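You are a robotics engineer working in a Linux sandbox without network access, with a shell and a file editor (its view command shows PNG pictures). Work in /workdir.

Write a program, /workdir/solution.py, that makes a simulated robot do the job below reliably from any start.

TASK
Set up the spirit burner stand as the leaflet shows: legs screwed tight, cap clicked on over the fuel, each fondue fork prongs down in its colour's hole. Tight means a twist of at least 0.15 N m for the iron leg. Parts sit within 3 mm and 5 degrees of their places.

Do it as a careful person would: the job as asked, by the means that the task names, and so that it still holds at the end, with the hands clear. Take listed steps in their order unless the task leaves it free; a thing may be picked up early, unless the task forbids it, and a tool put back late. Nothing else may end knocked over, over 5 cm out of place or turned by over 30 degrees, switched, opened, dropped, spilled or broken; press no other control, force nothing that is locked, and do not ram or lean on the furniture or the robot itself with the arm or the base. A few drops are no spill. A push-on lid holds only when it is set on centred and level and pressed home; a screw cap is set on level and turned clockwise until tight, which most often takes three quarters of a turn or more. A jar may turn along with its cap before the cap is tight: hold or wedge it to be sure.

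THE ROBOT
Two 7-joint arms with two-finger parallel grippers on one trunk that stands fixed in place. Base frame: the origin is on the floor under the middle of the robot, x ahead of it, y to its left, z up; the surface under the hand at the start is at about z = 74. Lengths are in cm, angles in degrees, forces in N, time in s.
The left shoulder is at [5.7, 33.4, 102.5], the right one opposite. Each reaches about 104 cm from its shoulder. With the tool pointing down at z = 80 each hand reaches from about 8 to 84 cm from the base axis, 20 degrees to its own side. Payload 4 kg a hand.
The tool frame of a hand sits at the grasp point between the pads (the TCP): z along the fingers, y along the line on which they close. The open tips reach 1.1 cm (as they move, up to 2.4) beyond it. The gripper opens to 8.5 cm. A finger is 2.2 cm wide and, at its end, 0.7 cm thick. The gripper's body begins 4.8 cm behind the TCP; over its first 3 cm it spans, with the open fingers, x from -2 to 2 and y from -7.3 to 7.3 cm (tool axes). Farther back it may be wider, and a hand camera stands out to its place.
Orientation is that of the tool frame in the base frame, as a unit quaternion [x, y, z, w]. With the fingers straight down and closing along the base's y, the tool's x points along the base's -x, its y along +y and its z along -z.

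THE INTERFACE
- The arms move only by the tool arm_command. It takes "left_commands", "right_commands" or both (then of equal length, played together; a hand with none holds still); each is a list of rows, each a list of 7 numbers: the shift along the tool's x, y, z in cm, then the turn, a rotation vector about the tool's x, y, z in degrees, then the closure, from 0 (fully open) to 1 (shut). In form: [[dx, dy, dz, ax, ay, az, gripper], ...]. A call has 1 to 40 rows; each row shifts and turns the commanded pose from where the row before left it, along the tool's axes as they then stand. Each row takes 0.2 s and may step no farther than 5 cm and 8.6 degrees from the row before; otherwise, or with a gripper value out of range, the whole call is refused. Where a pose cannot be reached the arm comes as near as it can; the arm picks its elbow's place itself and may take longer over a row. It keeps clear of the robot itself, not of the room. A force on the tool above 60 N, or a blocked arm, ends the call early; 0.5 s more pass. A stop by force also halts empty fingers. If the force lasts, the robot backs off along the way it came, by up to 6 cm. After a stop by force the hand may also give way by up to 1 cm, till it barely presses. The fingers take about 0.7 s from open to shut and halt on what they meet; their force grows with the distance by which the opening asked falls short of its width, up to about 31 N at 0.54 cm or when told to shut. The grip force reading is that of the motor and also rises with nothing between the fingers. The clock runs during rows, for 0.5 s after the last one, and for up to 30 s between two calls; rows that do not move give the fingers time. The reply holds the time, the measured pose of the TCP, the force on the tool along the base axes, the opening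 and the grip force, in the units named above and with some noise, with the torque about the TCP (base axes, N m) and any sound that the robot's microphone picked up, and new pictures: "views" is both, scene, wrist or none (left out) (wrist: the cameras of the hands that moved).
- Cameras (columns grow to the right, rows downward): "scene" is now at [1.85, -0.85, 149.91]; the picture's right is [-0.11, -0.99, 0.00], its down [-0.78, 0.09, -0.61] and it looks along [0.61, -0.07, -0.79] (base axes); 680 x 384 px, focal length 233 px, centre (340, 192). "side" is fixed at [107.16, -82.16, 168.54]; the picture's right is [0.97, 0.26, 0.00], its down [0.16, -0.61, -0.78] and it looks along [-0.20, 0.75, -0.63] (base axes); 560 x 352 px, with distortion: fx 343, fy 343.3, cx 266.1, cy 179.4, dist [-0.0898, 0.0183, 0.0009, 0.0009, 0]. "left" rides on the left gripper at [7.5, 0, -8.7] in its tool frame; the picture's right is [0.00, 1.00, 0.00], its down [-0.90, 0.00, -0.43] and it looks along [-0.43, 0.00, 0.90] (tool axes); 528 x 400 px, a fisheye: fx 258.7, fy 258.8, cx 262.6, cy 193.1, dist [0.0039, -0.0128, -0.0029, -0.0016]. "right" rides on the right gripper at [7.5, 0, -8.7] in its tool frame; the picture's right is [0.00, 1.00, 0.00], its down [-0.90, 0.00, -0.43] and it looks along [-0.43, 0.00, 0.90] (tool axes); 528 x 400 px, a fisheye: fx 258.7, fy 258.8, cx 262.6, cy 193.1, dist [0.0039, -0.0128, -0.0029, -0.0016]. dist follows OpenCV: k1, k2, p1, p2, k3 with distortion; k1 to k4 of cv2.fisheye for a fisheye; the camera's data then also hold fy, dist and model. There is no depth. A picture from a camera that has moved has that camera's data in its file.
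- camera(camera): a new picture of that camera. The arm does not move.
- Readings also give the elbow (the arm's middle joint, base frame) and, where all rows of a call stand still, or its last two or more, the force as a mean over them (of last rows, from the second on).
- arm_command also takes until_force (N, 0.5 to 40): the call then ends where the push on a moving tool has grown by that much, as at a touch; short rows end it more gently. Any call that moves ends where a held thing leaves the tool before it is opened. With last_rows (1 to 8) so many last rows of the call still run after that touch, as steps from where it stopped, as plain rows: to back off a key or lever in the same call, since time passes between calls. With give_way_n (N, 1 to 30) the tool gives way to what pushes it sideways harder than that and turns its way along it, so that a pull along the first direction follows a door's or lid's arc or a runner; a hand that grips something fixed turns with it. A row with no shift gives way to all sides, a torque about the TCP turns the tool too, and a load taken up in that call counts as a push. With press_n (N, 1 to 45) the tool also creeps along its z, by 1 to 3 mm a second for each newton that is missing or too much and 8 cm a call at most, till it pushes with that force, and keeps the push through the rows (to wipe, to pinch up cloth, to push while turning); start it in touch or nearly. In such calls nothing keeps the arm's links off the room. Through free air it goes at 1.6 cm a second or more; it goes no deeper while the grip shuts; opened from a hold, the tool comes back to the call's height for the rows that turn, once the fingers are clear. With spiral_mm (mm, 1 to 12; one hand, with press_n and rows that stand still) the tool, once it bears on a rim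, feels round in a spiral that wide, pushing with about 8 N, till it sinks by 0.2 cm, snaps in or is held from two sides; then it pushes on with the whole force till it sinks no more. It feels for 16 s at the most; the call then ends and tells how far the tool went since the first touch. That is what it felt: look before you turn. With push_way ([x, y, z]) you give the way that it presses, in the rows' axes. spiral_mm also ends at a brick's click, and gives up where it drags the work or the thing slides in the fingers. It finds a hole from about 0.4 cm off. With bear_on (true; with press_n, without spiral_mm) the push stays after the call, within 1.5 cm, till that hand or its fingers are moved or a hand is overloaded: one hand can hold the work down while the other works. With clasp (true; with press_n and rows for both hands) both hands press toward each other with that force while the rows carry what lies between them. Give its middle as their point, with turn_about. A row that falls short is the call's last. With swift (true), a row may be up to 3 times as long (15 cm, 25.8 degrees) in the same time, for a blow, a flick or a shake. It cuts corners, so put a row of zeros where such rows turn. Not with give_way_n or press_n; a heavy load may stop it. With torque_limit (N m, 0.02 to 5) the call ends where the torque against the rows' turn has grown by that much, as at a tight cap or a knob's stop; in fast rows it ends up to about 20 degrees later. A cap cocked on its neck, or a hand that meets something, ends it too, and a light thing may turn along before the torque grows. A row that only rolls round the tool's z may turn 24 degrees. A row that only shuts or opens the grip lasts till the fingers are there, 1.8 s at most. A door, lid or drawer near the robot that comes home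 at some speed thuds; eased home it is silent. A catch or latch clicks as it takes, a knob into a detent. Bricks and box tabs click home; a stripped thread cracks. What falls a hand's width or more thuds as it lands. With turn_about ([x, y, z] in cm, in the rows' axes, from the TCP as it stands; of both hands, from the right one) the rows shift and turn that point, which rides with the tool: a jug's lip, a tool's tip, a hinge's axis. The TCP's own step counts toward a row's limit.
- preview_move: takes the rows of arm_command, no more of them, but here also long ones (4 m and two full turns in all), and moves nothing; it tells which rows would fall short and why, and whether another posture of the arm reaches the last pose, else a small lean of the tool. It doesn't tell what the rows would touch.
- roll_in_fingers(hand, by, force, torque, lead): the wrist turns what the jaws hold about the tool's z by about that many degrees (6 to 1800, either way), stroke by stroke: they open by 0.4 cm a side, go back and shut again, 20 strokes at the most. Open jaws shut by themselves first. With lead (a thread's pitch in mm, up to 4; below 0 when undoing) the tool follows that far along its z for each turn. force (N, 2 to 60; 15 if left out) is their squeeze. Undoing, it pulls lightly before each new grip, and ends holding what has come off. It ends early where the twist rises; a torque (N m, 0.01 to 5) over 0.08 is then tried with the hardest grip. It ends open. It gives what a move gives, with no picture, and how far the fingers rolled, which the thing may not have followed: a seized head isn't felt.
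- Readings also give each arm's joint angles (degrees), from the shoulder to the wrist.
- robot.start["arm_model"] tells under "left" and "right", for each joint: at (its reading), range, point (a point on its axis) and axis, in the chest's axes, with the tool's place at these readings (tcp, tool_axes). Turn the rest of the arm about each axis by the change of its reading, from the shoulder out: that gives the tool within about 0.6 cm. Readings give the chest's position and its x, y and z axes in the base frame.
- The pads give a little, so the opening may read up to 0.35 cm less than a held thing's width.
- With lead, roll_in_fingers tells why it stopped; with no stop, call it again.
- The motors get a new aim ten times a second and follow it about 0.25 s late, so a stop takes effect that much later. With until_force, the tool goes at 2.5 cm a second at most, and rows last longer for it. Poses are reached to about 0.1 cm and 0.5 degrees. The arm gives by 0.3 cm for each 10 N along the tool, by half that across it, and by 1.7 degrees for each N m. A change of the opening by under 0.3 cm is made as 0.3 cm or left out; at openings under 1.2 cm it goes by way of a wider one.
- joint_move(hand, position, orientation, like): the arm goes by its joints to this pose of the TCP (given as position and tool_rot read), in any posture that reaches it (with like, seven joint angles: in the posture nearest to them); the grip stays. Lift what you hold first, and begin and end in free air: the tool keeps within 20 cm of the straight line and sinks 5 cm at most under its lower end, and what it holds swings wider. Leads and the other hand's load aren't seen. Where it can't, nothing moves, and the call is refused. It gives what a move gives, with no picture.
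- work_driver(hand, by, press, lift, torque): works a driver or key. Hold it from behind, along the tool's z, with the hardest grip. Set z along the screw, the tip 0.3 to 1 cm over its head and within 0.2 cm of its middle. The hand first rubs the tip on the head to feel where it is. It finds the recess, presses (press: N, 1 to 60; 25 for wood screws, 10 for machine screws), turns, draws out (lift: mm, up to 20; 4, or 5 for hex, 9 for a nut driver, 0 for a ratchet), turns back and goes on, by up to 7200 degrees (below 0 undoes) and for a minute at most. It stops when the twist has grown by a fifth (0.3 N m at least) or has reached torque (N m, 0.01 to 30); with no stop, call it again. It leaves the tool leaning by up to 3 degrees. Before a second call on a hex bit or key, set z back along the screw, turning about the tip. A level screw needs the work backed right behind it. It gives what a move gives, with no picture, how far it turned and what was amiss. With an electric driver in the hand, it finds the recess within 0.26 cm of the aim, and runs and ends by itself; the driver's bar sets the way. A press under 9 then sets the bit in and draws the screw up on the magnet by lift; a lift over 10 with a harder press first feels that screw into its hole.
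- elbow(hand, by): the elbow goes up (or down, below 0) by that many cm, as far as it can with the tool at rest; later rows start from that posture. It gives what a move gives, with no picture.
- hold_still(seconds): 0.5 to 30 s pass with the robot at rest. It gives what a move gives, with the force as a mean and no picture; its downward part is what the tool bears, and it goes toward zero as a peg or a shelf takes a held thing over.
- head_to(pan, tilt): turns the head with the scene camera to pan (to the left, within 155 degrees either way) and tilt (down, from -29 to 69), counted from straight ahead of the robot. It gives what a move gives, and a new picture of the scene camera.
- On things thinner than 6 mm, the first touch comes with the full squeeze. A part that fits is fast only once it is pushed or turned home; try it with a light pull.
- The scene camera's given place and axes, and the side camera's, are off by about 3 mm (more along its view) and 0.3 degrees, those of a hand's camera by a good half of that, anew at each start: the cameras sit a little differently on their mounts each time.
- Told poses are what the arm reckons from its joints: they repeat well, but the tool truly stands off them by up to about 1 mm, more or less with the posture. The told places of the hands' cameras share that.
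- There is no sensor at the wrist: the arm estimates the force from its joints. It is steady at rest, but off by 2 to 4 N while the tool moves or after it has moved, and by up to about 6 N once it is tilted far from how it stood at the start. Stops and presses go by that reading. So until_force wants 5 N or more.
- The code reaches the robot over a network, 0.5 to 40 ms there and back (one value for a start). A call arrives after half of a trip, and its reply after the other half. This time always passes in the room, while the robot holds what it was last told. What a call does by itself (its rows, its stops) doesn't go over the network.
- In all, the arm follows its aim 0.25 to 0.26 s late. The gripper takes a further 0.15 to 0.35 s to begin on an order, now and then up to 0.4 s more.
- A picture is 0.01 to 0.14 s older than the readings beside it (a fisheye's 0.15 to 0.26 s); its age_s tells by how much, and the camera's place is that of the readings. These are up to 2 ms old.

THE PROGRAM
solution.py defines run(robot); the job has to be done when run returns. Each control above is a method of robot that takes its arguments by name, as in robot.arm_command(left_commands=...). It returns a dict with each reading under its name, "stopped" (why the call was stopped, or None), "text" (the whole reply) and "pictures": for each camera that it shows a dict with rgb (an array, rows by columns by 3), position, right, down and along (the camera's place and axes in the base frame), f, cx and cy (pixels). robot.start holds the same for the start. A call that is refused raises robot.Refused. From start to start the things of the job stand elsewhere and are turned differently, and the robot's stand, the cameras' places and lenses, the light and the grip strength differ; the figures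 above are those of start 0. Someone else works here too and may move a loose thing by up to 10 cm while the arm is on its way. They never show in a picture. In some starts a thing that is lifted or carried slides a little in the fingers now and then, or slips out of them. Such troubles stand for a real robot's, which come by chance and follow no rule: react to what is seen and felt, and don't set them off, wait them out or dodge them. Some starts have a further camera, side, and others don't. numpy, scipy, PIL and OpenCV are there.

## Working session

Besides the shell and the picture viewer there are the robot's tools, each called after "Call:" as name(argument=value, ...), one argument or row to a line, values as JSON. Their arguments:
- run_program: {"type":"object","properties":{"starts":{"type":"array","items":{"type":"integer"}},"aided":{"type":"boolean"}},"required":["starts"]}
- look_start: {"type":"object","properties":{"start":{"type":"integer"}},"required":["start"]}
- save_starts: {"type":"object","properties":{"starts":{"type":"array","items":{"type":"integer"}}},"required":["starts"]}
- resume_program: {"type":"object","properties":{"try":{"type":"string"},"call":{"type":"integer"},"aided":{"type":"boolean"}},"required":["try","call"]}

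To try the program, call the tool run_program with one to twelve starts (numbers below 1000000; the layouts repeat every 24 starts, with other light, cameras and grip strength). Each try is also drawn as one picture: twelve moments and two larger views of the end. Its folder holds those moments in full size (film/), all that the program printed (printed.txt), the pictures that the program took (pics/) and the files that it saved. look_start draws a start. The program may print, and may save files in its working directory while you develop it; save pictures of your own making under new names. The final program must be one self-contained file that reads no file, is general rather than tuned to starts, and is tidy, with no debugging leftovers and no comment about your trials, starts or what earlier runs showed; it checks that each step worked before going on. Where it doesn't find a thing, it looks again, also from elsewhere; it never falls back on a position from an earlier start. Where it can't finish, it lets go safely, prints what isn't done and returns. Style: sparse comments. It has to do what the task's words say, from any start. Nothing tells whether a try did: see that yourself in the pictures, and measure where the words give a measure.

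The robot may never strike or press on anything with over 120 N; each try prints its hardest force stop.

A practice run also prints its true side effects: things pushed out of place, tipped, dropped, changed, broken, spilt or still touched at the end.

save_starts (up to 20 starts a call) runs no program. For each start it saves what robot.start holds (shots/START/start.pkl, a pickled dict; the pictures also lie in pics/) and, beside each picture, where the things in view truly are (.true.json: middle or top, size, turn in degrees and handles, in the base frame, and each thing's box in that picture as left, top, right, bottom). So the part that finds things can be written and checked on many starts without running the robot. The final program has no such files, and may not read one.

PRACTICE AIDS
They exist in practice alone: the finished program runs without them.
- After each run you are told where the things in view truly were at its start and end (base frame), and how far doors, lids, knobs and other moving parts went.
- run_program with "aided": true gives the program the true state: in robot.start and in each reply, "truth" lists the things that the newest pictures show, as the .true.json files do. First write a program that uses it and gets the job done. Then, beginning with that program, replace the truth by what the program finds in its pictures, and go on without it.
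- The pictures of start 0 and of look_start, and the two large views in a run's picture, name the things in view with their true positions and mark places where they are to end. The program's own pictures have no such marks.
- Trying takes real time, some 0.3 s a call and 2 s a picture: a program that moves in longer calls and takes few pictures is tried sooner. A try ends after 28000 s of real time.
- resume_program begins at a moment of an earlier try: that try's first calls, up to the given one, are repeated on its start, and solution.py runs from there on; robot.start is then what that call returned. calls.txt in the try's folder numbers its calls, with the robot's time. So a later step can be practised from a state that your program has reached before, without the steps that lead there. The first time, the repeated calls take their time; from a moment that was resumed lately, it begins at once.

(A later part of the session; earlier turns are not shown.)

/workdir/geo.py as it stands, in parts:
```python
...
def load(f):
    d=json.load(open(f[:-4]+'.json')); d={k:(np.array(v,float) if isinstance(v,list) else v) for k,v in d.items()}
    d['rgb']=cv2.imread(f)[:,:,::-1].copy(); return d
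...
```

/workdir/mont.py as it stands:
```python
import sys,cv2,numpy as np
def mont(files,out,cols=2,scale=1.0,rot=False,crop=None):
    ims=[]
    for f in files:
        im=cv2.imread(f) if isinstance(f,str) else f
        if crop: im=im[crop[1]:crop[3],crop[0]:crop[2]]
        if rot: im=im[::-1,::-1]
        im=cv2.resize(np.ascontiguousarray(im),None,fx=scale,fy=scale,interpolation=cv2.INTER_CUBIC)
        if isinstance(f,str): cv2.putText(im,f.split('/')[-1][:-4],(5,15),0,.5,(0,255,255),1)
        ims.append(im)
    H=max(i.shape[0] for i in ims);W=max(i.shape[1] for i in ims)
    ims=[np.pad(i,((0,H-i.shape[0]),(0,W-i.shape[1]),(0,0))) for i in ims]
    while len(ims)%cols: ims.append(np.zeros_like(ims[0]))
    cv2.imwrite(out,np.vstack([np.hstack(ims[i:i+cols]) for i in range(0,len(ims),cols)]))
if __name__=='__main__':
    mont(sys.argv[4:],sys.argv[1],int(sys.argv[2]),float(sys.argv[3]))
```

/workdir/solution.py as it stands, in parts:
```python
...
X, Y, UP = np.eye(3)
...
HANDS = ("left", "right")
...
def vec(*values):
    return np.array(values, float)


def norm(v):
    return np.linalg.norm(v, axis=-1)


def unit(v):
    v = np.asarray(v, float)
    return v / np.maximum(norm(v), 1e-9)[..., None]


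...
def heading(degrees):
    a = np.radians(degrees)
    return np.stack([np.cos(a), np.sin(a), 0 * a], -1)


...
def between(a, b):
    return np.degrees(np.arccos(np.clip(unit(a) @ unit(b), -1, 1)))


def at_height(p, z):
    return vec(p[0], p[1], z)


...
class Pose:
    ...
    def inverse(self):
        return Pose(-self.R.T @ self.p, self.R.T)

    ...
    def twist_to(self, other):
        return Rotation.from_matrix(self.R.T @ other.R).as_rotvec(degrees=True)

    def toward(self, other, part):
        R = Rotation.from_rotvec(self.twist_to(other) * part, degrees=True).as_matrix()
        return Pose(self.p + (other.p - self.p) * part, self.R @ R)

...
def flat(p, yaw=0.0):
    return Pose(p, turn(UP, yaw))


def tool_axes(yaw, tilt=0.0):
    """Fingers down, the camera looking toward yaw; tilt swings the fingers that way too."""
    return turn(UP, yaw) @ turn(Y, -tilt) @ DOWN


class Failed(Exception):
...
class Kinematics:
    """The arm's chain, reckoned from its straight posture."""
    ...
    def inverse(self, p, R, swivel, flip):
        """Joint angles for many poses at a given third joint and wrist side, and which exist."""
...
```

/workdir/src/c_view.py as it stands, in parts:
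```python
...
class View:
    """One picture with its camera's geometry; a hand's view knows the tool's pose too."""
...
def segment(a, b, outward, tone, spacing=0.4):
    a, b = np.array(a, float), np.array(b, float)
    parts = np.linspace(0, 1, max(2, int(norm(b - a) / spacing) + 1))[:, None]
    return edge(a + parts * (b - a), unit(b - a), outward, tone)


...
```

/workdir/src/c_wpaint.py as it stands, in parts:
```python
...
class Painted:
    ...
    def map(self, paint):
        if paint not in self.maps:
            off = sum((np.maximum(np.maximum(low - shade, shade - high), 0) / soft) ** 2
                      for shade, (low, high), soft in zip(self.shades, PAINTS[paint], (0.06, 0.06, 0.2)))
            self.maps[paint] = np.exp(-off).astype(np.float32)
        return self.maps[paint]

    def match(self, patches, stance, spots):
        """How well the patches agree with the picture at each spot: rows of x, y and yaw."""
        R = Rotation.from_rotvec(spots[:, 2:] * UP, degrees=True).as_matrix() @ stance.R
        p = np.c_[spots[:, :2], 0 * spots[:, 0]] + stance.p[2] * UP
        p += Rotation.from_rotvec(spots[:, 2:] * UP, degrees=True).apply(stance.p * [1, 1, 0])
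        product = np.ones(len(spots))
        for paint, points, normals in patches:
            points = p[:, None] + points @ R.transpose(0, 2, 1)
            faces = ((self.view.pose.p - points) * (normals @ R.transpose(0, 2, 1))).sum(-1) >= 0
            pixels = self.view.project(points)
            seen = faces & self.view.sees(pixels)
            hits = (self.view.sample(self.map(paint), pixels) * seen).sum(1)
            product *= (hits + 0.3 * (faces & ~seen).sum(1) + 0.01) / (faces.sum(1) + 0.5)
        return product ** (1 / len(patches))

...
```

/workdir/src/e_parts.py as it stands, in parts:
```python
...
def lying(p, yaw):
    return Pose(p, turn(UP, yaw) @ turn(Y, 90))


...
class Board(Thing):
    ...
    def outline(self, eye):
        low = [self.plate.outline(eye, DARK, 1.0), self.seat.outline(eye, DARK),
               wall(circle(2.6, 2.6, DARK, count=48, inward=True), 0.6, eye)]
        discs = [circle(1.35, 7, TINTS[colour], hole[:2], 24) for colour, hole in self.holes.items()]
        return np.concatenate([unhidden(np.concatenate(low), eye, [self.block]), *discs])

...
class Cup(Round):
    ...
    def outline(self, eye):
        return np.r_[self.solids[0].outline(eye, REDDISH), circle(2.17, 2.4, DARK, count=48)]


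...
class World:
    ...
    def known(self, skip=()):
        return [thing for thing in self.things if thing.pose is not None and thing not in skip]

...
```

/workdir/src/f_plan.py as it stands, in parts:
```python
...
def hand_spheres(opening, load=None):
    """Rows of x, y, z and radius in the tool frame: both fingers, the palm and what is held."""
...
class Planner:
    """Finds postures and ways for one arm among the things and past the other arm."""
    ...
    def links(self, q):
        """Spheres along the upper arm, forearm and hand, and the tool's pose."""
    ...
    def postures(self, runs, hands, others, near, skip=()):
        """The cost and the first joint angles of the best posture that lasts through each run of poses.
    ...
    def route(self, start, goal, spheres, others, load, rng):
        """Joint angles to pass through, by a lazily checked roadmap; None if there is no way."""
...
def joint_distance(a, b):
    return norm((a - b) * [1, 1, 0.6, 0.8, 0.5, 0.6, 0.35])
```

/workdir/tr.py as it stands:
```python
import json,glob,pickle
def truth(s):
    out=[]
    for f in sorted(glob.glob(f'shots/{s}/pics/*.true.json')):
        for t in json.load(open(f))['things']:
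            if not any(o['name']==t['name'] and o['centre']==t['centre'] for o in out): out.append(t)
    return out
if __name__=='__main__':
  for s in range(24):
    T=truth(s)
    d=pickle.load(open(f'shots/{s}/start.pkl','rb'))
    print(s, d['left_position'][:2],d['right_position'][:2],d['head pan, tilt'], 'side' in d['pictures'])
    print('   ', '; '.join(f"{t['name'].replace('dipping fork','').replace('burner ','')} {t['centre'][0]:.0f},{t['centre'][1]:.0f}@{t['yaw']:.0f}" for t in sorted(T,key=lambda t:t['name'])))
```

```bash
cd /workdir; python - <<'E'
s=open('/workdir/src/c_wpaint.py').read()
s=s.replace("product = np.ones(len(spots))","doubt = np.zeros(len(spots))")
s=s.replace("""            product *= (hits + 0.3 * (faces & ~seen).sum(1) + 0.01) / (faces.sum(1) + 0.5)
        return product ** (1 / len(patches))""","""            doubt += (faces.sum(1) + 0.02) / (hits + 0.35 * (faces & ~seen).sum(1) + 0.02)
        return len(patches) / doubt""")
open('/workdir/src/c_wpaint.py','w').write(s)
E
cat > src/g_arm.py <<'E'


class Slipped(Failed):
    pass


class Link:
    """The robot, with its newest readings."""

    def __init__(self, robot):
        self.robot, self.readings = robot, dict(robot.start)

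    def call(self, control, **arguments):
        try:
            reply = getattr(self.robot, control)(**arguments)
        except self.robot.Refused as refusal:
            raise Failed(f"{control} was refused: {refusal}") from None
        self.readings.update(reply)
        return reply


GRIPPER_EDGES = np.concatenate([
    segment(np.multiply(a, mirror), np.multiply(b, mirror), np.multiply(out, mirror), DARK, norm(np.subtract(a, b)) / 5.5)
    for mirror in ((1, 1, 1), (1, -1, 1))
    for a, b, out in (((0.7, -4.26, 1.04), (-0.4, -4.26, 1.04), Y), ((-1.01, -4.26, 0.16), (-1.02, -4.26, -2.05), Y),
                      ((0.86, -5.48, -0.26), (0.78, -5.54, -1.92), -Y), ((1.27, -7.28, -4.52), (1.23, -7.09, -6.33), -Y),
                      ((1.93, -2.75, -5.18), (1.97, -2.27, -5.74), Y), ((1.92, -3.51, -6.04), (1.9, -2.88, -6.79), -Y),
                      ((-1.08, -6.04, -5.06), (-1.1, -5.87, -6.39), Y), ((1.36, -1.31, -5.07), (1.36, -0.79, -5.07), UP),
                      ((1.35, -0.53, -5.12), (1.39, -0.13, -5.25), UP))])


class Arm:
    def __init__(self, hand, link, world):
        start = link.readings
        chest = Pose(start["chest position"], np.array(start["chest axes"]).T)
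        self.hand, self.link, self.world = hand, link, world
        self.planner = Planner(hand, Kinematics(start["arm_model"][hand], chest), world)
        self.other, self.load = None, None
        self.closure = 1 - min(self.opening / 8.5, 1)
        self.mount, self.own_views = MOUNT, []
        self.rng = np.random.default_rng(1)

    def read(self, name):
        return np.array(self.link.readings[f"{self.hand}_{name}"], float)

    @property
    def pose(self):
        return Pose(self.read("position"), Rotation.from_quat(self.read("tool_rot")).as_matrix())

    @property
    def joints(self):
        return self.read("joint angles")

    @property
    def opening(self):
        return float(self.read("opening"))

    def spheres(self, joints=None):
        points, radii, _, _ = self.planner.links((self.joints if joints is None else joints)[None])
        return np.c_[points[0], radii]

    def call(self, control, **arguments):
        reply = self.link.call(control, **arguments)
        if self.load:
            part = self.load.part
            if self.opening < 0.6 * part.width - 0.1:
                self.load = None
                raise Slipped(f"the {part.name} slipped out of the fingers")
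            part.pose = self.pose @ self.load.in_tool
        return reply

    def rows(self, rows, **options):
        rows = [[*map(float, row), float(self.closure)] for row in rows]
        for first in range(0, len(rows), 40):
            reply = self.call("arm_command", **{f"{self.hand}_commands": rows[first:first + 40]}, **options)
            if reply["stopped"]:
                break
        return reply

    def line(self, goal, step=2.0, **options):
        """Moves straight; tells whether it was stopped on the way."""
        start = self.pose
        twist, shift = start.twist_to(goal), goal.p - start.p
        count = int(max(norm(shift) / step, norm(twist) / 6)) + 1
        rows = [[*start.toward(goal, i / count).R.T @ shift / count, *twist / count] for i in range(count)]
        return bool(self.rows(rows, **options)["stopped"])

    def settle(self, goal):
        for _ in range(4):
            if norm(goal.p - self.pose.p) < 0.025 and norm(self.pose.twist_to(goal)) < 0.15:
                break
            self.line(goal)

    def grip(self, opening):
        self.closure = float(np.clip(1 - opening / 8.5, 0, 1))
        self.rows(np.zeros((2, 6)))

    def release(self, opening):
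        self.load = None
        self.grip(opening)

    def travel(self, goal):
        """Goes to these joint angles by a free way."""
        for attempt in range(3):
            if joint_distance(self.joints, goal) < 0.3:
                return
            spheres = hand_spheres(self.opening, self.load)
            way = self.planner.route(self.joints, goal, spheres, self.other.spheres(), self.load, self.rng)
            if way is None:
                raise Failed(f"the {self.hand} arm finds no free way")
            try:
                for corner in way:
                    pieces = int(joint_distance(self.joints, corner) / 70) + 1
                    for q in np.linspace(self.joints, corner, pieces + 1)[1:]:
                        self.swing(q)
                return
            except Failed as trouble:
                if isinstance(trouble, Slipped) or attempt == 2:
                    raise

    def swing(self, q):
        pose = self.planner.pose(q)
        reply = self.call("joint_move", hand=self.hand, position=pose.p.tolist(), like=q.tolist(),
                          orientation=Rotation.from_matrix(pose.R).as_quat().tolist())
        if reply["stopped"]:
            raise Failed(f"the {self.hand} arm was stopped: {reply['stopped']}")

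    def park(self):
        self.travel(self.planner.parked)

    def look(self):
        picture = self.call("camera", camera=self.hand)["pictures"][self.hand]
        if self.opening > 8.45 and len(self.own_views) < 8:
            self.calibrate(picture)
        return View(picture, self.mount, self.opening)

    def calibrate(self, picture):
        """Finds how the camera sits on the hand from the open gripper's outline."""
        view = View(picture)
        view.pose = MOUNT
        self.own_views.append(view)
        fit = Fit(self.own_views, lambda eye: GRIPPER_EDGES, HERE, [0.25, 0.25, 0.3, 0.2, 0.2, 0.2], (18, 10, 5, 3, 2))
        if fit.score > 0.5:
            self.mount = fit.pose.inverse() @ MOUNT
E
cat > dev_data.py <<'E'


import pickle
def true_pose(t):
    c=np.array(t['centre'],float);n=t['name'];yaw=t['yaw']
    if n=='fondue board': return flat(at_height(c,t['foot_top_z'][0]),yaw)@Pose([-3.6,0,0])
    if 'dipping' in n:
        if t['tilt']>45: return lying(c+11*heading(yaw+90),yaw-90)
        return flat(c-11*UP,yaw)
    if n=='iron leg':
        if t['tilt']>45: return lying(c-4.7*heading(yaw),yaw)
        return flat(c-4.7*UP,yaw)
    if n=='fork rest': return flat(at_height(c,74),yaw+90)
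    if 'leaflet' in n: return flat(at_height(c,74),yaw-90)@Pose([9.65,0,0])
    p=flat(c-t['size'][2]/2*UP,yaw)
    return p@Pose([-3.45,0,0]) if 'caquelon' in n else p
def fill(w,T):
    legs=iter(w.legs)
    for t in T:
        n=t['name']
        o={'fondue board':w.board,'burner cup':w.cup,'fuel tin':w.tin,'burner cap':w.cap,'pot ring':w.ring,'small caquelon':w.pot,'fork rest':w.rest}.get(n)
        if 'leaflet' in n:o=w.leaflet
        if n=='iron leg':o=next(legs)
        if 'dipping' in n:o=[f for f in w.forks if n.startswith(f.colour)][0]
        if o is not None:o.pose=true_pose(t)
    return w
def run(robot):
    link=Link(robot);w=World();arms=[Arm(h,link,w) for h in HANDS];arms[0].other,arms[1].other=arms[1],arms[0]
    log=[]
    for a in arms:
        a.line(Pose(at_height(a.pose.p,107),a.pose.R));log.append(('cal',a.hand,a.call('camera',camera=a.hand)))
    for a in arms: a.park()
    r=link.call('head_to',pan=0,tilt=52);log.append(('head','scene',r));fill(w,r['truth'])
    if w.leaflet.pose is None:
        px=View(r['pictures']['scene']);w.leaflet.pose=flat([88,0,74],180)
    for a in arms:
        for t in w.known([w.leaflet,w.rest]):
            c=t.pose@vec(0,0,15) if t in w.forks else t.centre
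            if c[1]*a.planner.side<0 and t is not w.board: continue
            d=17+t.radius*.6;runs=[];pen=[]
            for yaw,tilt in itertools.product(range(0,360,30),(-25,-5,15,35)):
                R=tool_axes(yaw,tilt);ray=R@MOUNT.R@unit([0,-.1,1]);runs.append([Pose(c-d*ray-R@MOUNT.p,R)]);pen.append(between(ray,-UP)/25)
            cost,q=a.planner.postures(runs,[(hand_spheres(8.5),2.5)],a.other.spheres(),a.joints);cost+=pen
            if not np.isfinite(cost.min()): print('no look',t.name);continue
            try: a.travel(q[np.argmin(cost)])
            except Failed as e: print(t.name,e);continue
            log.append((t.name,a.hand,a.call('camera',camera=a.hand)))
        a.park()
    print('clock',link.readings['clock'])
    pickle.dump((robot.start,log),open('log.pkl','wb'))
E
cat src/[a-y]_*.py dev_data.py > solution.py; python -c "import solution"
```

```text
(no output)
```

Call:
run_program(
  starts=[0,1],
  aided=true,
)

```text
start 0: the program ran to its end; ended at 69 s after 46 calls; force stops 0; side effects: none; picture: runs/015_start0/film.png
truly, at the start (base frame, cm): fondue board middle [65.8, 8.8, 77.5], turned -96.0 degrees; burner cup middle [77.0, -15.5, 75.2], turned -16.0 degrees; fuel tin middle [90.0, -22.5, 75.4], turned 110.0 degrees; pot ring middle [46.1, 37.6, 74.7], turned -126.0 degrees; small caquelon middle [80.3, 46.0, 77.4], turned -80.0 degrees; red dipping fork middle [58.4, -13.8, 76.1], turned -99.0 degrees; yellow dipping fork middle [57.7, -17.9, 76.1], turned -99.0 degrees; green dipping fork middle [57.1, -22.1, 76.1], turned -99.0 degrees; blue dipping fork middle [56.4, -26.2, 76.1], turned -99.0 degrees; iron leg middle [39.8, 18.7, 75.3], turned 48.0 degrees; iron leg middle [51.1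, 5.3, 75.3], turned -99.0 degrees; iron leg middle [83.4, 14.3, 75.3], turned 69.0 degrees; burner cap middle [71.7, -33.8, 75.1], turned 92.0 degrees; fork rest middle [55.4, -19.7, 75.0], turned -99.0 degrees
truly, at the end (base frame, cm): fondue board middle [65.8, 8.8, 77.5], turned -96.0 degrees; burner cup middle [77.0, -15.5, 75.2], turned -16.0 degrees; fuel tin middle [90.0, -22.5, 75.4], turned 110.0 degrees; pot ring middle [46.1, 37.6, 74.7], turned -126.0 degrees; small caquelon middle [80.3, 46.0, 77.4], turned -80.0 degrees; red dipping fork middle [58.4, -13.8, 76.1], turned -99.0 degrees; yellow dipping fork middle [57.7, -17.9, 76.1], turned -99.0 degrees; green dipping fork middle [57.1, -22.1, 76.1], turned -99.0 degrees; blue dipping fork middle [56.4, -26.2, 76.1], turned -99.0 degrees; iron leg middle [39.8, 18.7, 75.3], turned 48.0 degrees; iron leg middle [51.1, 5.3, 75.3], turned -99.0 degrees; iron leg middle [83.4, 14.3, 75.3], turned 69.0 degrees; burner cap middle [71.7, -33.8, 75.1], turned 92.0 degrees
clock 69.3

start 1: the program ran to its end; ended at 58 s after 46 calls; force stops 0; side effects: none; picture: runs/015_start1/film.png
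truly, at the start (base frame, cm): fondue board middle [58.1, -3.5, 77.5], turned -175.0 degrees; burner cup middle [50.7, 19.5, 75.2], turned 121.0 degrees; fuel tin middle [51.6, 28.1, 75.4], turned -75.0 degrees; pot ring middle [71.3, -48.2, 74.7], turned 60.0 degrees; small caquelon middle [40.2, -45.2, 77.4], turned -90.0 degrees; red dipping fork middle [68.8, 16.6, 76.1], turned 88.0 degrees; yellow dipping fork middle [68.9, 20.8, 76.1], turned 88.0 degrees; green dipping fork middle [69.1, 25.0, 76.1], turned 88.0 degrees; blue dipping fork middle [69.3, 29.2, 76.1], turned 88.0 degrees; iron leg middle [80.1, -8.3, 75.3], turned -12.0 degrees; iron leg middle [73.1, -30.0, 75.3], turned -171.0 degrees; iron leg middle [54.1, -51.4, 75.3], turned -11.0 degrees; burner cap middle [39.9, 30.8, 75.1], turned 67.0 degrees; leaflet middle [31.1, -9.5, 87.3], turned 90.0 degrees; fork rest middle [71.0, 22.9, 75.0], turned 88.0 degrees
truly, at the end (base frame, cm): fondue board middle [58.1, -3.5, 77.5], turned -175.0 degrees; burner cup middle [50.7, 19.5, 75.2], turned 121.0 degrees; fuel tin middle [51.6, 28.1, 75.4], turned -75.0 degrees; pot ring middle [71.3, -48.2, 74.7], turned 60.0 degrees; small caquelon middle [40.2, -45.2, 77.4], turned -90.0 degrees; red dipping fork middle [68.8, 16.6, 76.1], turned 88.0 degrees; yellow dipping fork middle [68.9, 20.8, 76.1], turned 88.0 degrees; green dipping fork middle [69.1, 25.0, 76.1], turned 88.0 degrees; blue dipping fork middle [69.3, 29.2, 76.1], turned 88.0 degrees; iron leg middle [80.1, -8.3, 75.3], turned -12.0 degrees; iron leg middle [73.1, -30.0, 75.3], turned -171.0 degrees; iron leg middle [54.1, -51.4, 75.3], turned -11.0 degrees; burner cap middle [39.9, 30.8, 75.1], turned 67.0 degrees
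clock 58.3
```

Call:
run_program(
  starts=[31,35,17,19,44,28],
  aided=true,
)

```text
start 31: the program ran to its end; ended at 68 s after 48 calls; force stops 0; side effects: none; picture: runs/016_start31/film.png
truly, at the start (base frame, cm): fondue board middle [81.9, -9.1, 77.5], turned -13.0 degrees; burner cup middle [52.9, 8.8, 75.2], turned -4.0 degrees; fuel tin middle [46.2, 12.6, 75.4], turned -13.0 degrees; pot ring middle [66.2, -48.0, 74.7], turned -4.0 degrees; small caquelon middle [47.8, -47.5, 77.4], turned 95.0 degrees; red dipping fork middle [68.9, 8.4, 76.1], turned 83.0 degrees; yellow dipping fork middle [69.4, 12.6, 76.1], turned 83.0 degrees; green dipping fork middle [69.9, 16.8, 76.1], turned 83.0 degrees; blue dipping fork middle [70.5, 20.9, 76.1], turned 83.0 degrees; iron leg middle [58.3, -10.3, 75.3], turned 113.0 degrees; iron leg middle [54.7, -22.5, 75.3], turned 38.0 degrees; iron leg middle [68.3, -32.5, 75.3], turned 13.0 degrees; burner cap middle [50.3, 21.8, 75.1], turned -122.0 degrees; leaflet middle [34.9, -13.4, 87.3], turned 86.0 degrees; fork rest middle [71.7, 14.4, 75.0], turned 83.0 degrees
truly, at the end (base frame, cm): fondue board middle [81.9, -9.1, 77.5], turned -13.0 degrees; burner cup middle [52.9, 8.8, 75.2], turned -4.0 degrees; fuel tin middle [46.2, 12.6, 75.4], turned -13.0 degrees; pot ring middle [66.2, -48.0, 74.7], turned -4.0 degrees; small caquelon middle [47.8, -47.5, 77.4], turned 95.0 degrees; red dipping fork middle [68.9, 8.4, 76.1], turned 83.0 degrees; yellow dipping fork middle [69.4, 12.6, 76.1], turned 83.0 degrees; green dipping fork middle [69.9, 16.8, 76.1], turned 83.0 degrees; blue dipping fork middle [70.5, 20.9, 76.1], turned 83.0 degrees; iron leg middle [58.3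, -10.3, 75.3], turned 113.0 degrees; iron leg middle [54.7, -22.5, 75.3], turned 38.0 degrees; iron leg middle [68.3, -32.5, 75.3], turned 13.0 degrees; burner cap middle [50.3, 21.8, 75.1], turned -122.0 degrees
clock 68.4

start 35: the program ran to its end; ended at 76 s after 47 calls; force stops 0; side effects: none; picture: runs/016_start35/film.png
truly, at the start (base frame, cm): fondue board middle [52.0, 9.5, 77.5], turned 162.0 degrees; burner cup middle [84.1, -13.0, 75.2], turned -133.0 degrees; fuel tin middle [49.1, -28.7, 75.4], turned -110.0 degrees; pot ring middle [47.5, 41.4, 74.7], turned -53.0 degrees; small caquelon middle [80.3, 59.3, 77.4], turned 114.0 degrees; red dipping fork middle [66.2, -7.6, 76.1], turned -90.0 degrees; yellow dipping fork middle [66.1, -11.8, 76.1], turned -90.0 degrees; green dipping fork middle [66.1, -16.0, 76.1], turned -90.0 degrees; blue dipping fork middle [66.1, -20.2, 76.1], turned -90.0 degrees; iron leg middle [66.3, 40.7, 75.3], turned 81.0 degrees; iron leg middle [76.4, 24.2, 75.3], turned -157.0 degrees; iron leg middle [82.8, 40.9, 75.3], turned 155.0 degrees; burner cap middle [68.0, -33.1, 75.1], turned -137.0 degrees; fork rest middle [64.1, -13.8, 75.0], turned -90.0 degrees
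truly, at the end (base frame, cm): fondue board middle [52.0, 9.5, 77.5], turned 162.0 degrees; burner cup middle [84.1, -13.0, 75.2], turned -133.0 degrees; fuel tin middle [49.1, -28.7, 75.4], turned -110.0 degrees; pot ring middle [47.5, 41.4, 74.7], turned -53.0 degrees; small caquelon middle [80.3, 59.3, 77.4], turned 114.0 degrees; red dipping fork middle [66.2, -7.6, 76.1], turned -90.0 degrees; yellow dipping fork middle [66.1, -11.8, 76.1], turned -90.0 degrees; green dipping fork middle [66.1, -16.0, 76.1], turned -90.0 degrees; blue dipping fork middle [66.1, -20.2, 76.1], turned -90.0 degrees; iron leg middle [66.3, 40.7, 75.3], turned 81.0 degrees; iron leg middle [76.4, 24.2, 75.3], turned -157.0 degrees; iron leg middle [82.8, 40.9, 75.3], turned 155.0 degrees; burner cap middle [68.0, -33.1, 75.1], turned -137.0 degrees
clock 76.1

start 17: the program ran to its end; ended at 80 s after 48 calls; force stops 0; side effects: none; picture: runs/016_start17/film.png
truly, at the start (base frame, cm): fondue board middle [64.5, -9.2, 77.5], turned 90.0 degrees; burner cup middle [52.2, 36.8, 75.2], turned -118.0 degrees; fuel tin middle [70.1, 33.5, 75.4], turned 107.0 degrees; pot ring middle [65.3, -33.2, 74.7], turned -177.0 degrees; small caquelon middle [48.9, -40.1, 77.4], turned -90.0 degrees; red dipping fork middle [69.0, 12.9, 76.1], turned 87.0 degrees; yellow dipping fork middle [69.2, 17.1, 76.1], turned 87.0 degrees; green dipping fork middle [69.4, 21.3, 76.1], turned 87.0 degrees; blue dipping fork middle [69.6, 25.5, 76.1], turned 87.0 degrees; iron leg middle [81.3, 3.4, 75.3], turned 74.0 degrees; iron leg middle [83.3, -26.5, 75.3], turned -59.0 degrees; iron leg middle [50.0, -12.6, 75.3], turned 78.0 degrees; burner cap middle [29.6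, 22.8, 75.1], turned -19.0 degrees; leaflet middle [35.7, -3.9, 87.3], turned 87.0 degrees; fork rest middle [71.3, 19.1, 75.0], turned 87.0 degrees
truly, at the end (base frame, cm): fondue board middle [64.5, -9.2, 77.5], turned 90.0 degrees; burner cup middle [52.2, 36.8, 75.2], turned -118.0 degrees; fuel tin middle [70.1, 33.5, 75.4], turned 107.0 degrees; pot ring middle [65.3, -33.2, 74.7], turned -177.0 degrees; small caquelon middle [48.9, -40.1, 77.4], turned -90.0 degrees; red dipping fork middle [69.0, 12.9, 76.1], turned 87.0 degrees; yellow dipping fork middle [69.2, 17.1, 76.1], turned 87.0 degrees; green dipping fork middle [69.4, 21.3, 76.1], turned 87.0 degrees; blue dipping fork middle [69.6, 25.5, 76.1], turned 87.0 degrees; iron leg middle [81.3, 3.4, 75.3], turned 74.0 degrees; iron leg middle [83.3, -26.5, 75.3], turned -59.0 degrees; iron leg middle [50.0, -12.6, 75.3], turned 78.0 degrees; burner cap middle [29.6, 22.8, 75.1], turned -19.0 degrees
clock 80.5

start 19: the program ran to its end; ended at 62 s after 44 calls; force stops 0; side effects: none; picture: runs/016_start19/film.png
truly, at the start (base frame, cm): fondue board middle [61.6, -3.3, 77.5], turned 39.0 degrees; burner cup middle [48.4, 19.5, 75.2], turned -145.0 degrees; fuel tin middle [48.0, 30.5, 75.4], turned 8.0 degrees; pot ring middle [76.7, -44.7, 74.7], turned -46.0 degrees; small caquelon middle [50.1, -41.6, 77.4], turned 81.0 degrees; red dipping fork middle [67.3, 21.4, 76.1], turned 78.0 degrees; yellow dipping fork middle [68.2, 25.5, 76.1], turned 78.0 degrees; green dipping fork middle [69.0, 29.6, 76.1], turned 78.0 degrees; blue dipping fork middle [69.8, 33.7, 76.1], turned 78.0 degrees; iron leg middle [84.1, -10.3, 75.3], turned 33.0 degrees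; iron leg middle [69.6, -25.3, 75.3], turned -44.0 degrees; iron leg middle [51.4, -23.6, 78.7], turned 77.0 degrees; burner cap middle [38.4, 26.8, 75.1], turned -165.0 degrees; leaflet middle [33.2, -3.5, 87.3], turned 91.0 degrees; fork rest middle [70.5, 27.1, 75.0], turned 78.0 degrees
truly, at the end (base frame, cm): fondue board middle [61.6, -3.3, 77.5], turned 39.0 degrees; burner cup middle [48.4, 19.5, 75.2], turned -145.0 degrees; fuel tin middle [48.0, 30.5, 75.4], turned 8.0 degrees; pot ring middle [76.7, -44.7, 74.7], turned -46.0 degrees; small caquelon middle [50.1, -41.6, 77.4], turned 81.0 degrees; red dipping fork middle [67.3, 21.4, 76.1], turned 78.0 degrees; yellow dipping fork middle [68.2, 25.5, 76.1], turned 78.0 degrees; green dipping fork middle [69.0, 29.6, 76.1], turned 78.0 degrees; blue dipping fork middle [69.8, 33.7, 76.1], turned 78.0 degrees; iron leg middle [84.1, -10.3, 75.3], turned 33.0 degrees; iron leg middle [69.6, -25.3, 75.3], turned -44.0 degrees; iron leg middle [51.4, -23.6, 78.7], turned 77.0 degrees; burner cap middle [38.4, 26.8, 75.1], turned -165.0 degrees
clock 61.5

start 44: the program ran to its end; ended at 57 s after 46 calls; force stops 0; side effects: none; picture: runs/016_start44/film.png
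truly, at the start (base frame, cm): fondue board middle [53.6, -7.4, 77.5], turned -41.0 degrees; burner cup middle [73.7, -49.6, 75.2], turned -74.0 degrees; fuel tin middle [71.9, -42.0, 75.4], turned 114.0 degrees; pot ring middle [61.5, 35.0, 74.7], turned -112.0 degrees; small caquelon middle [85.5, 29.9, 77.4], turned 86.0 degrees; red dipping fork middle [55.1, -29.1, 76.1], turned -89.0 degrees; yellow dipping fork middle [55.1, -33.3, 76.1], turned -89.0 degrees; green dipping fork middle [55.2, -37.5, 76.1], turned -89.0 degrees; blue dipping fork middle [55.2, -41.7, 76.1], turned -89.0 degrees; iron leg middle [56.6, 17.3, 75.3], turned 142.0 degrees; iron leg middle [42.7, 20.1, 75.3], turned 105.0 degrees; iron leg middle [69.6, 19.7, 75.3], turned 162.0 degrees; burner cap middle [75.9, -31.6, 75.1], turned -129.0 degrees; fork rest middle [53.2, -35.4, 75.0], turned -89.0 degrees
truly, at the end (base frame, cm): fondue board middle [53.6, -7.4, 77.5], turned -41.0 degrees; burner cup middle [73.7, -49.6, 75.2], turned -74.0 degrees; fuel tin middle [71.9, -42.0, 75.4], turned 114.0 degrees; pot ring middle [61.5, 35.0, 74.7], turned -112.0 degrees; small caquelon middle [85.5, 29.9, 77.4], turned 86.0 degrees; red dipping fork middle [55.1, -29.1, 76.1], turned -89.0 degrees; yellow dipping fork middle [55.1, -33.3, 76.1], turned -89.0 degrees; green dipping fork middle [55.2, -37.5, 76.1], turned -89.0 degrees; blue dipping fork middle [55.2, -41.7, 76.1], turned -89.0 degrees; iron leg middle [56.6, 17.3, 75.3], turned 142.0 degrees; iron leg middle [42.7, 20.1, 75.3], turned 105.0 degrees; iron leg middle [69.6, 19.7, 75.3], turned 162.0 degrees; burner cap middle [75.9, -31.6, 75.1], turned -129.0 degrees; fork rest middle [53.2, -35.4, 75.0], turned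 -89.0 degrees
clock 56.8

start 28: the program ran to its end; ended at 64 s after 48 calls; force stops 0; side effects: none; picture: runs/016_start28/film.png
truly, at the start (base frame, cm): fondue board middle [59.6, 3.6, 77.5], turned 99.0 degrees; burner cup middle [55.0, -43.0, 75.2], turned -16.0 degrees; fuel tin middle [76.5, -41.8, 75.4], turned -121.0 degrees; pot ring middle [42.6, 35.4, 74.7], turned -13.0 degrees; small caquelon middle [75.9, 34.2, 77.4], turned -88.0 degrees; red dipping fork middle [61.9, -17.4, 76.1], turned -83.0 degrees; yellow dipping fork middle [62.4, -21.6, 76.1], turned -83.0 degrees; green dipping fork middle [62.9, -25.8, 76.1], turned -83.0 degrees; blue dipping fork middle [63.4, -29.9, 76.1], turned -83.0 degrees; iron leg middle [31.8, 8.0, 75.3], turned 48.0 degrees; iron leg middle [57.6, 35.7, 75.3], turned -67.0 degrees; iron leg middle [76.9, 13.4, 75.3], turned 9.0 degrees; burner cap middle [82.4, -27.8, 75.1], turned 145.0 degrees; fork rest middle [60.6, -23.9, 75.0], turned -83.0 degrees
truly, at the end (base frame, cm): fondue board middle [59.6, 3.6, 77.5], turned 99.0 degrees; burner cup middle [55.0, -43.0, 75.2], turned -16.0 degrees; fuel tin middle [76.5, -41.8, 75.4], turned -121.0 degrees; pot ring middle [42.6, 35.4, 74.7], turned -13.0 degrees; small caquelon middle [75.9, 34.2, 77.4], turned -88.0 degrees; red dipping fork middle [61.9, -17.4, 76.1], turned -83.0 degrees; yellow dipping fork middle [62.4, -21.6, 76.1], turned -83.0 degrees; green dipping fork middle [62.9, -25.8, 76.1], turned -83.0 degrees; blue dipping fork middle [63.4, -29.9, 76.1], turned -83.0 degrees; iron leg middle [31.8, 8.0, 75.3], turned 48.0 degrees; iron leg middle [57.6, 35.7, 75.3], turned -67.0 degrees; iron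 leg middle [76.9, 13.4, 75.3], turned 9.0 degrees; burner cap middle [82.4, -27.8, 75.1], turned 145.0 degrees
clock 64.2
```

```bash
cd /workdir; cat > t4.py <<'E'
from lib import *
ims=[]
for d in sorted(glob.glob('runs/01[56]_*'))[:6]:
    st,log=pickle.load(open(d+'/log.pkl','rb'))
    ims.append([r for t,h,r in log if t=='head'][0]['pictures']['scene']['rgb'][:,:,::-1])
mont(ims,'v/a.png',3)
E
python t4.py; cat runs/016_start28/calls.txt | tr '\n' ';' | cut -c1-900
```

```text
1 1.3 s arm_command;2 1.3 s camera;3 2.6 s arm_command;4 2.6 s camera;5 4.9 s joint_move;6 7.1 s joint_move;7 9.2 s joint_move;8 11.4 s joint_move;9 12.5 s head_to;10 14.6 s joint_move;11 16.6 s joint_move;12 16.6 s camera;13 19.8 s joint_move;14 19.8 s camera;15 21.5 s joint_move;16 23.2 s joint_move;17 23.2 s camera;18 26.0 s joint_move;19 27.7 s joint_move;20 27.7 s camera;21 29.9 s joint_move;22 33.2 s joint_move;23 33.2 s camera;24 37.0 s joint_move;25 37.0 s camera;26 39.9 s joint_move;27 42.3 s joint_move;28 44.7 s joint_move;29 44.7 s camera;30 47.6 s joint_move;31 48.5 s joint_move;32 48.5 s camera;33 50.0 s joint_move;34 51.9 s joint_move;35 51.9 s camera;36 53.1 s joint_move;37 54.0 s joint_move;38 54.0 s camera;39 55.3 s joint_move;40 57.9 s joint_move;41 57.9 s camera;42 58.8 s joint_move;43 58.8 s camera;44 59.9 s joint_move;45 59.9 s camera;46 61.6 s joint_move;47 61.6 s c
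```

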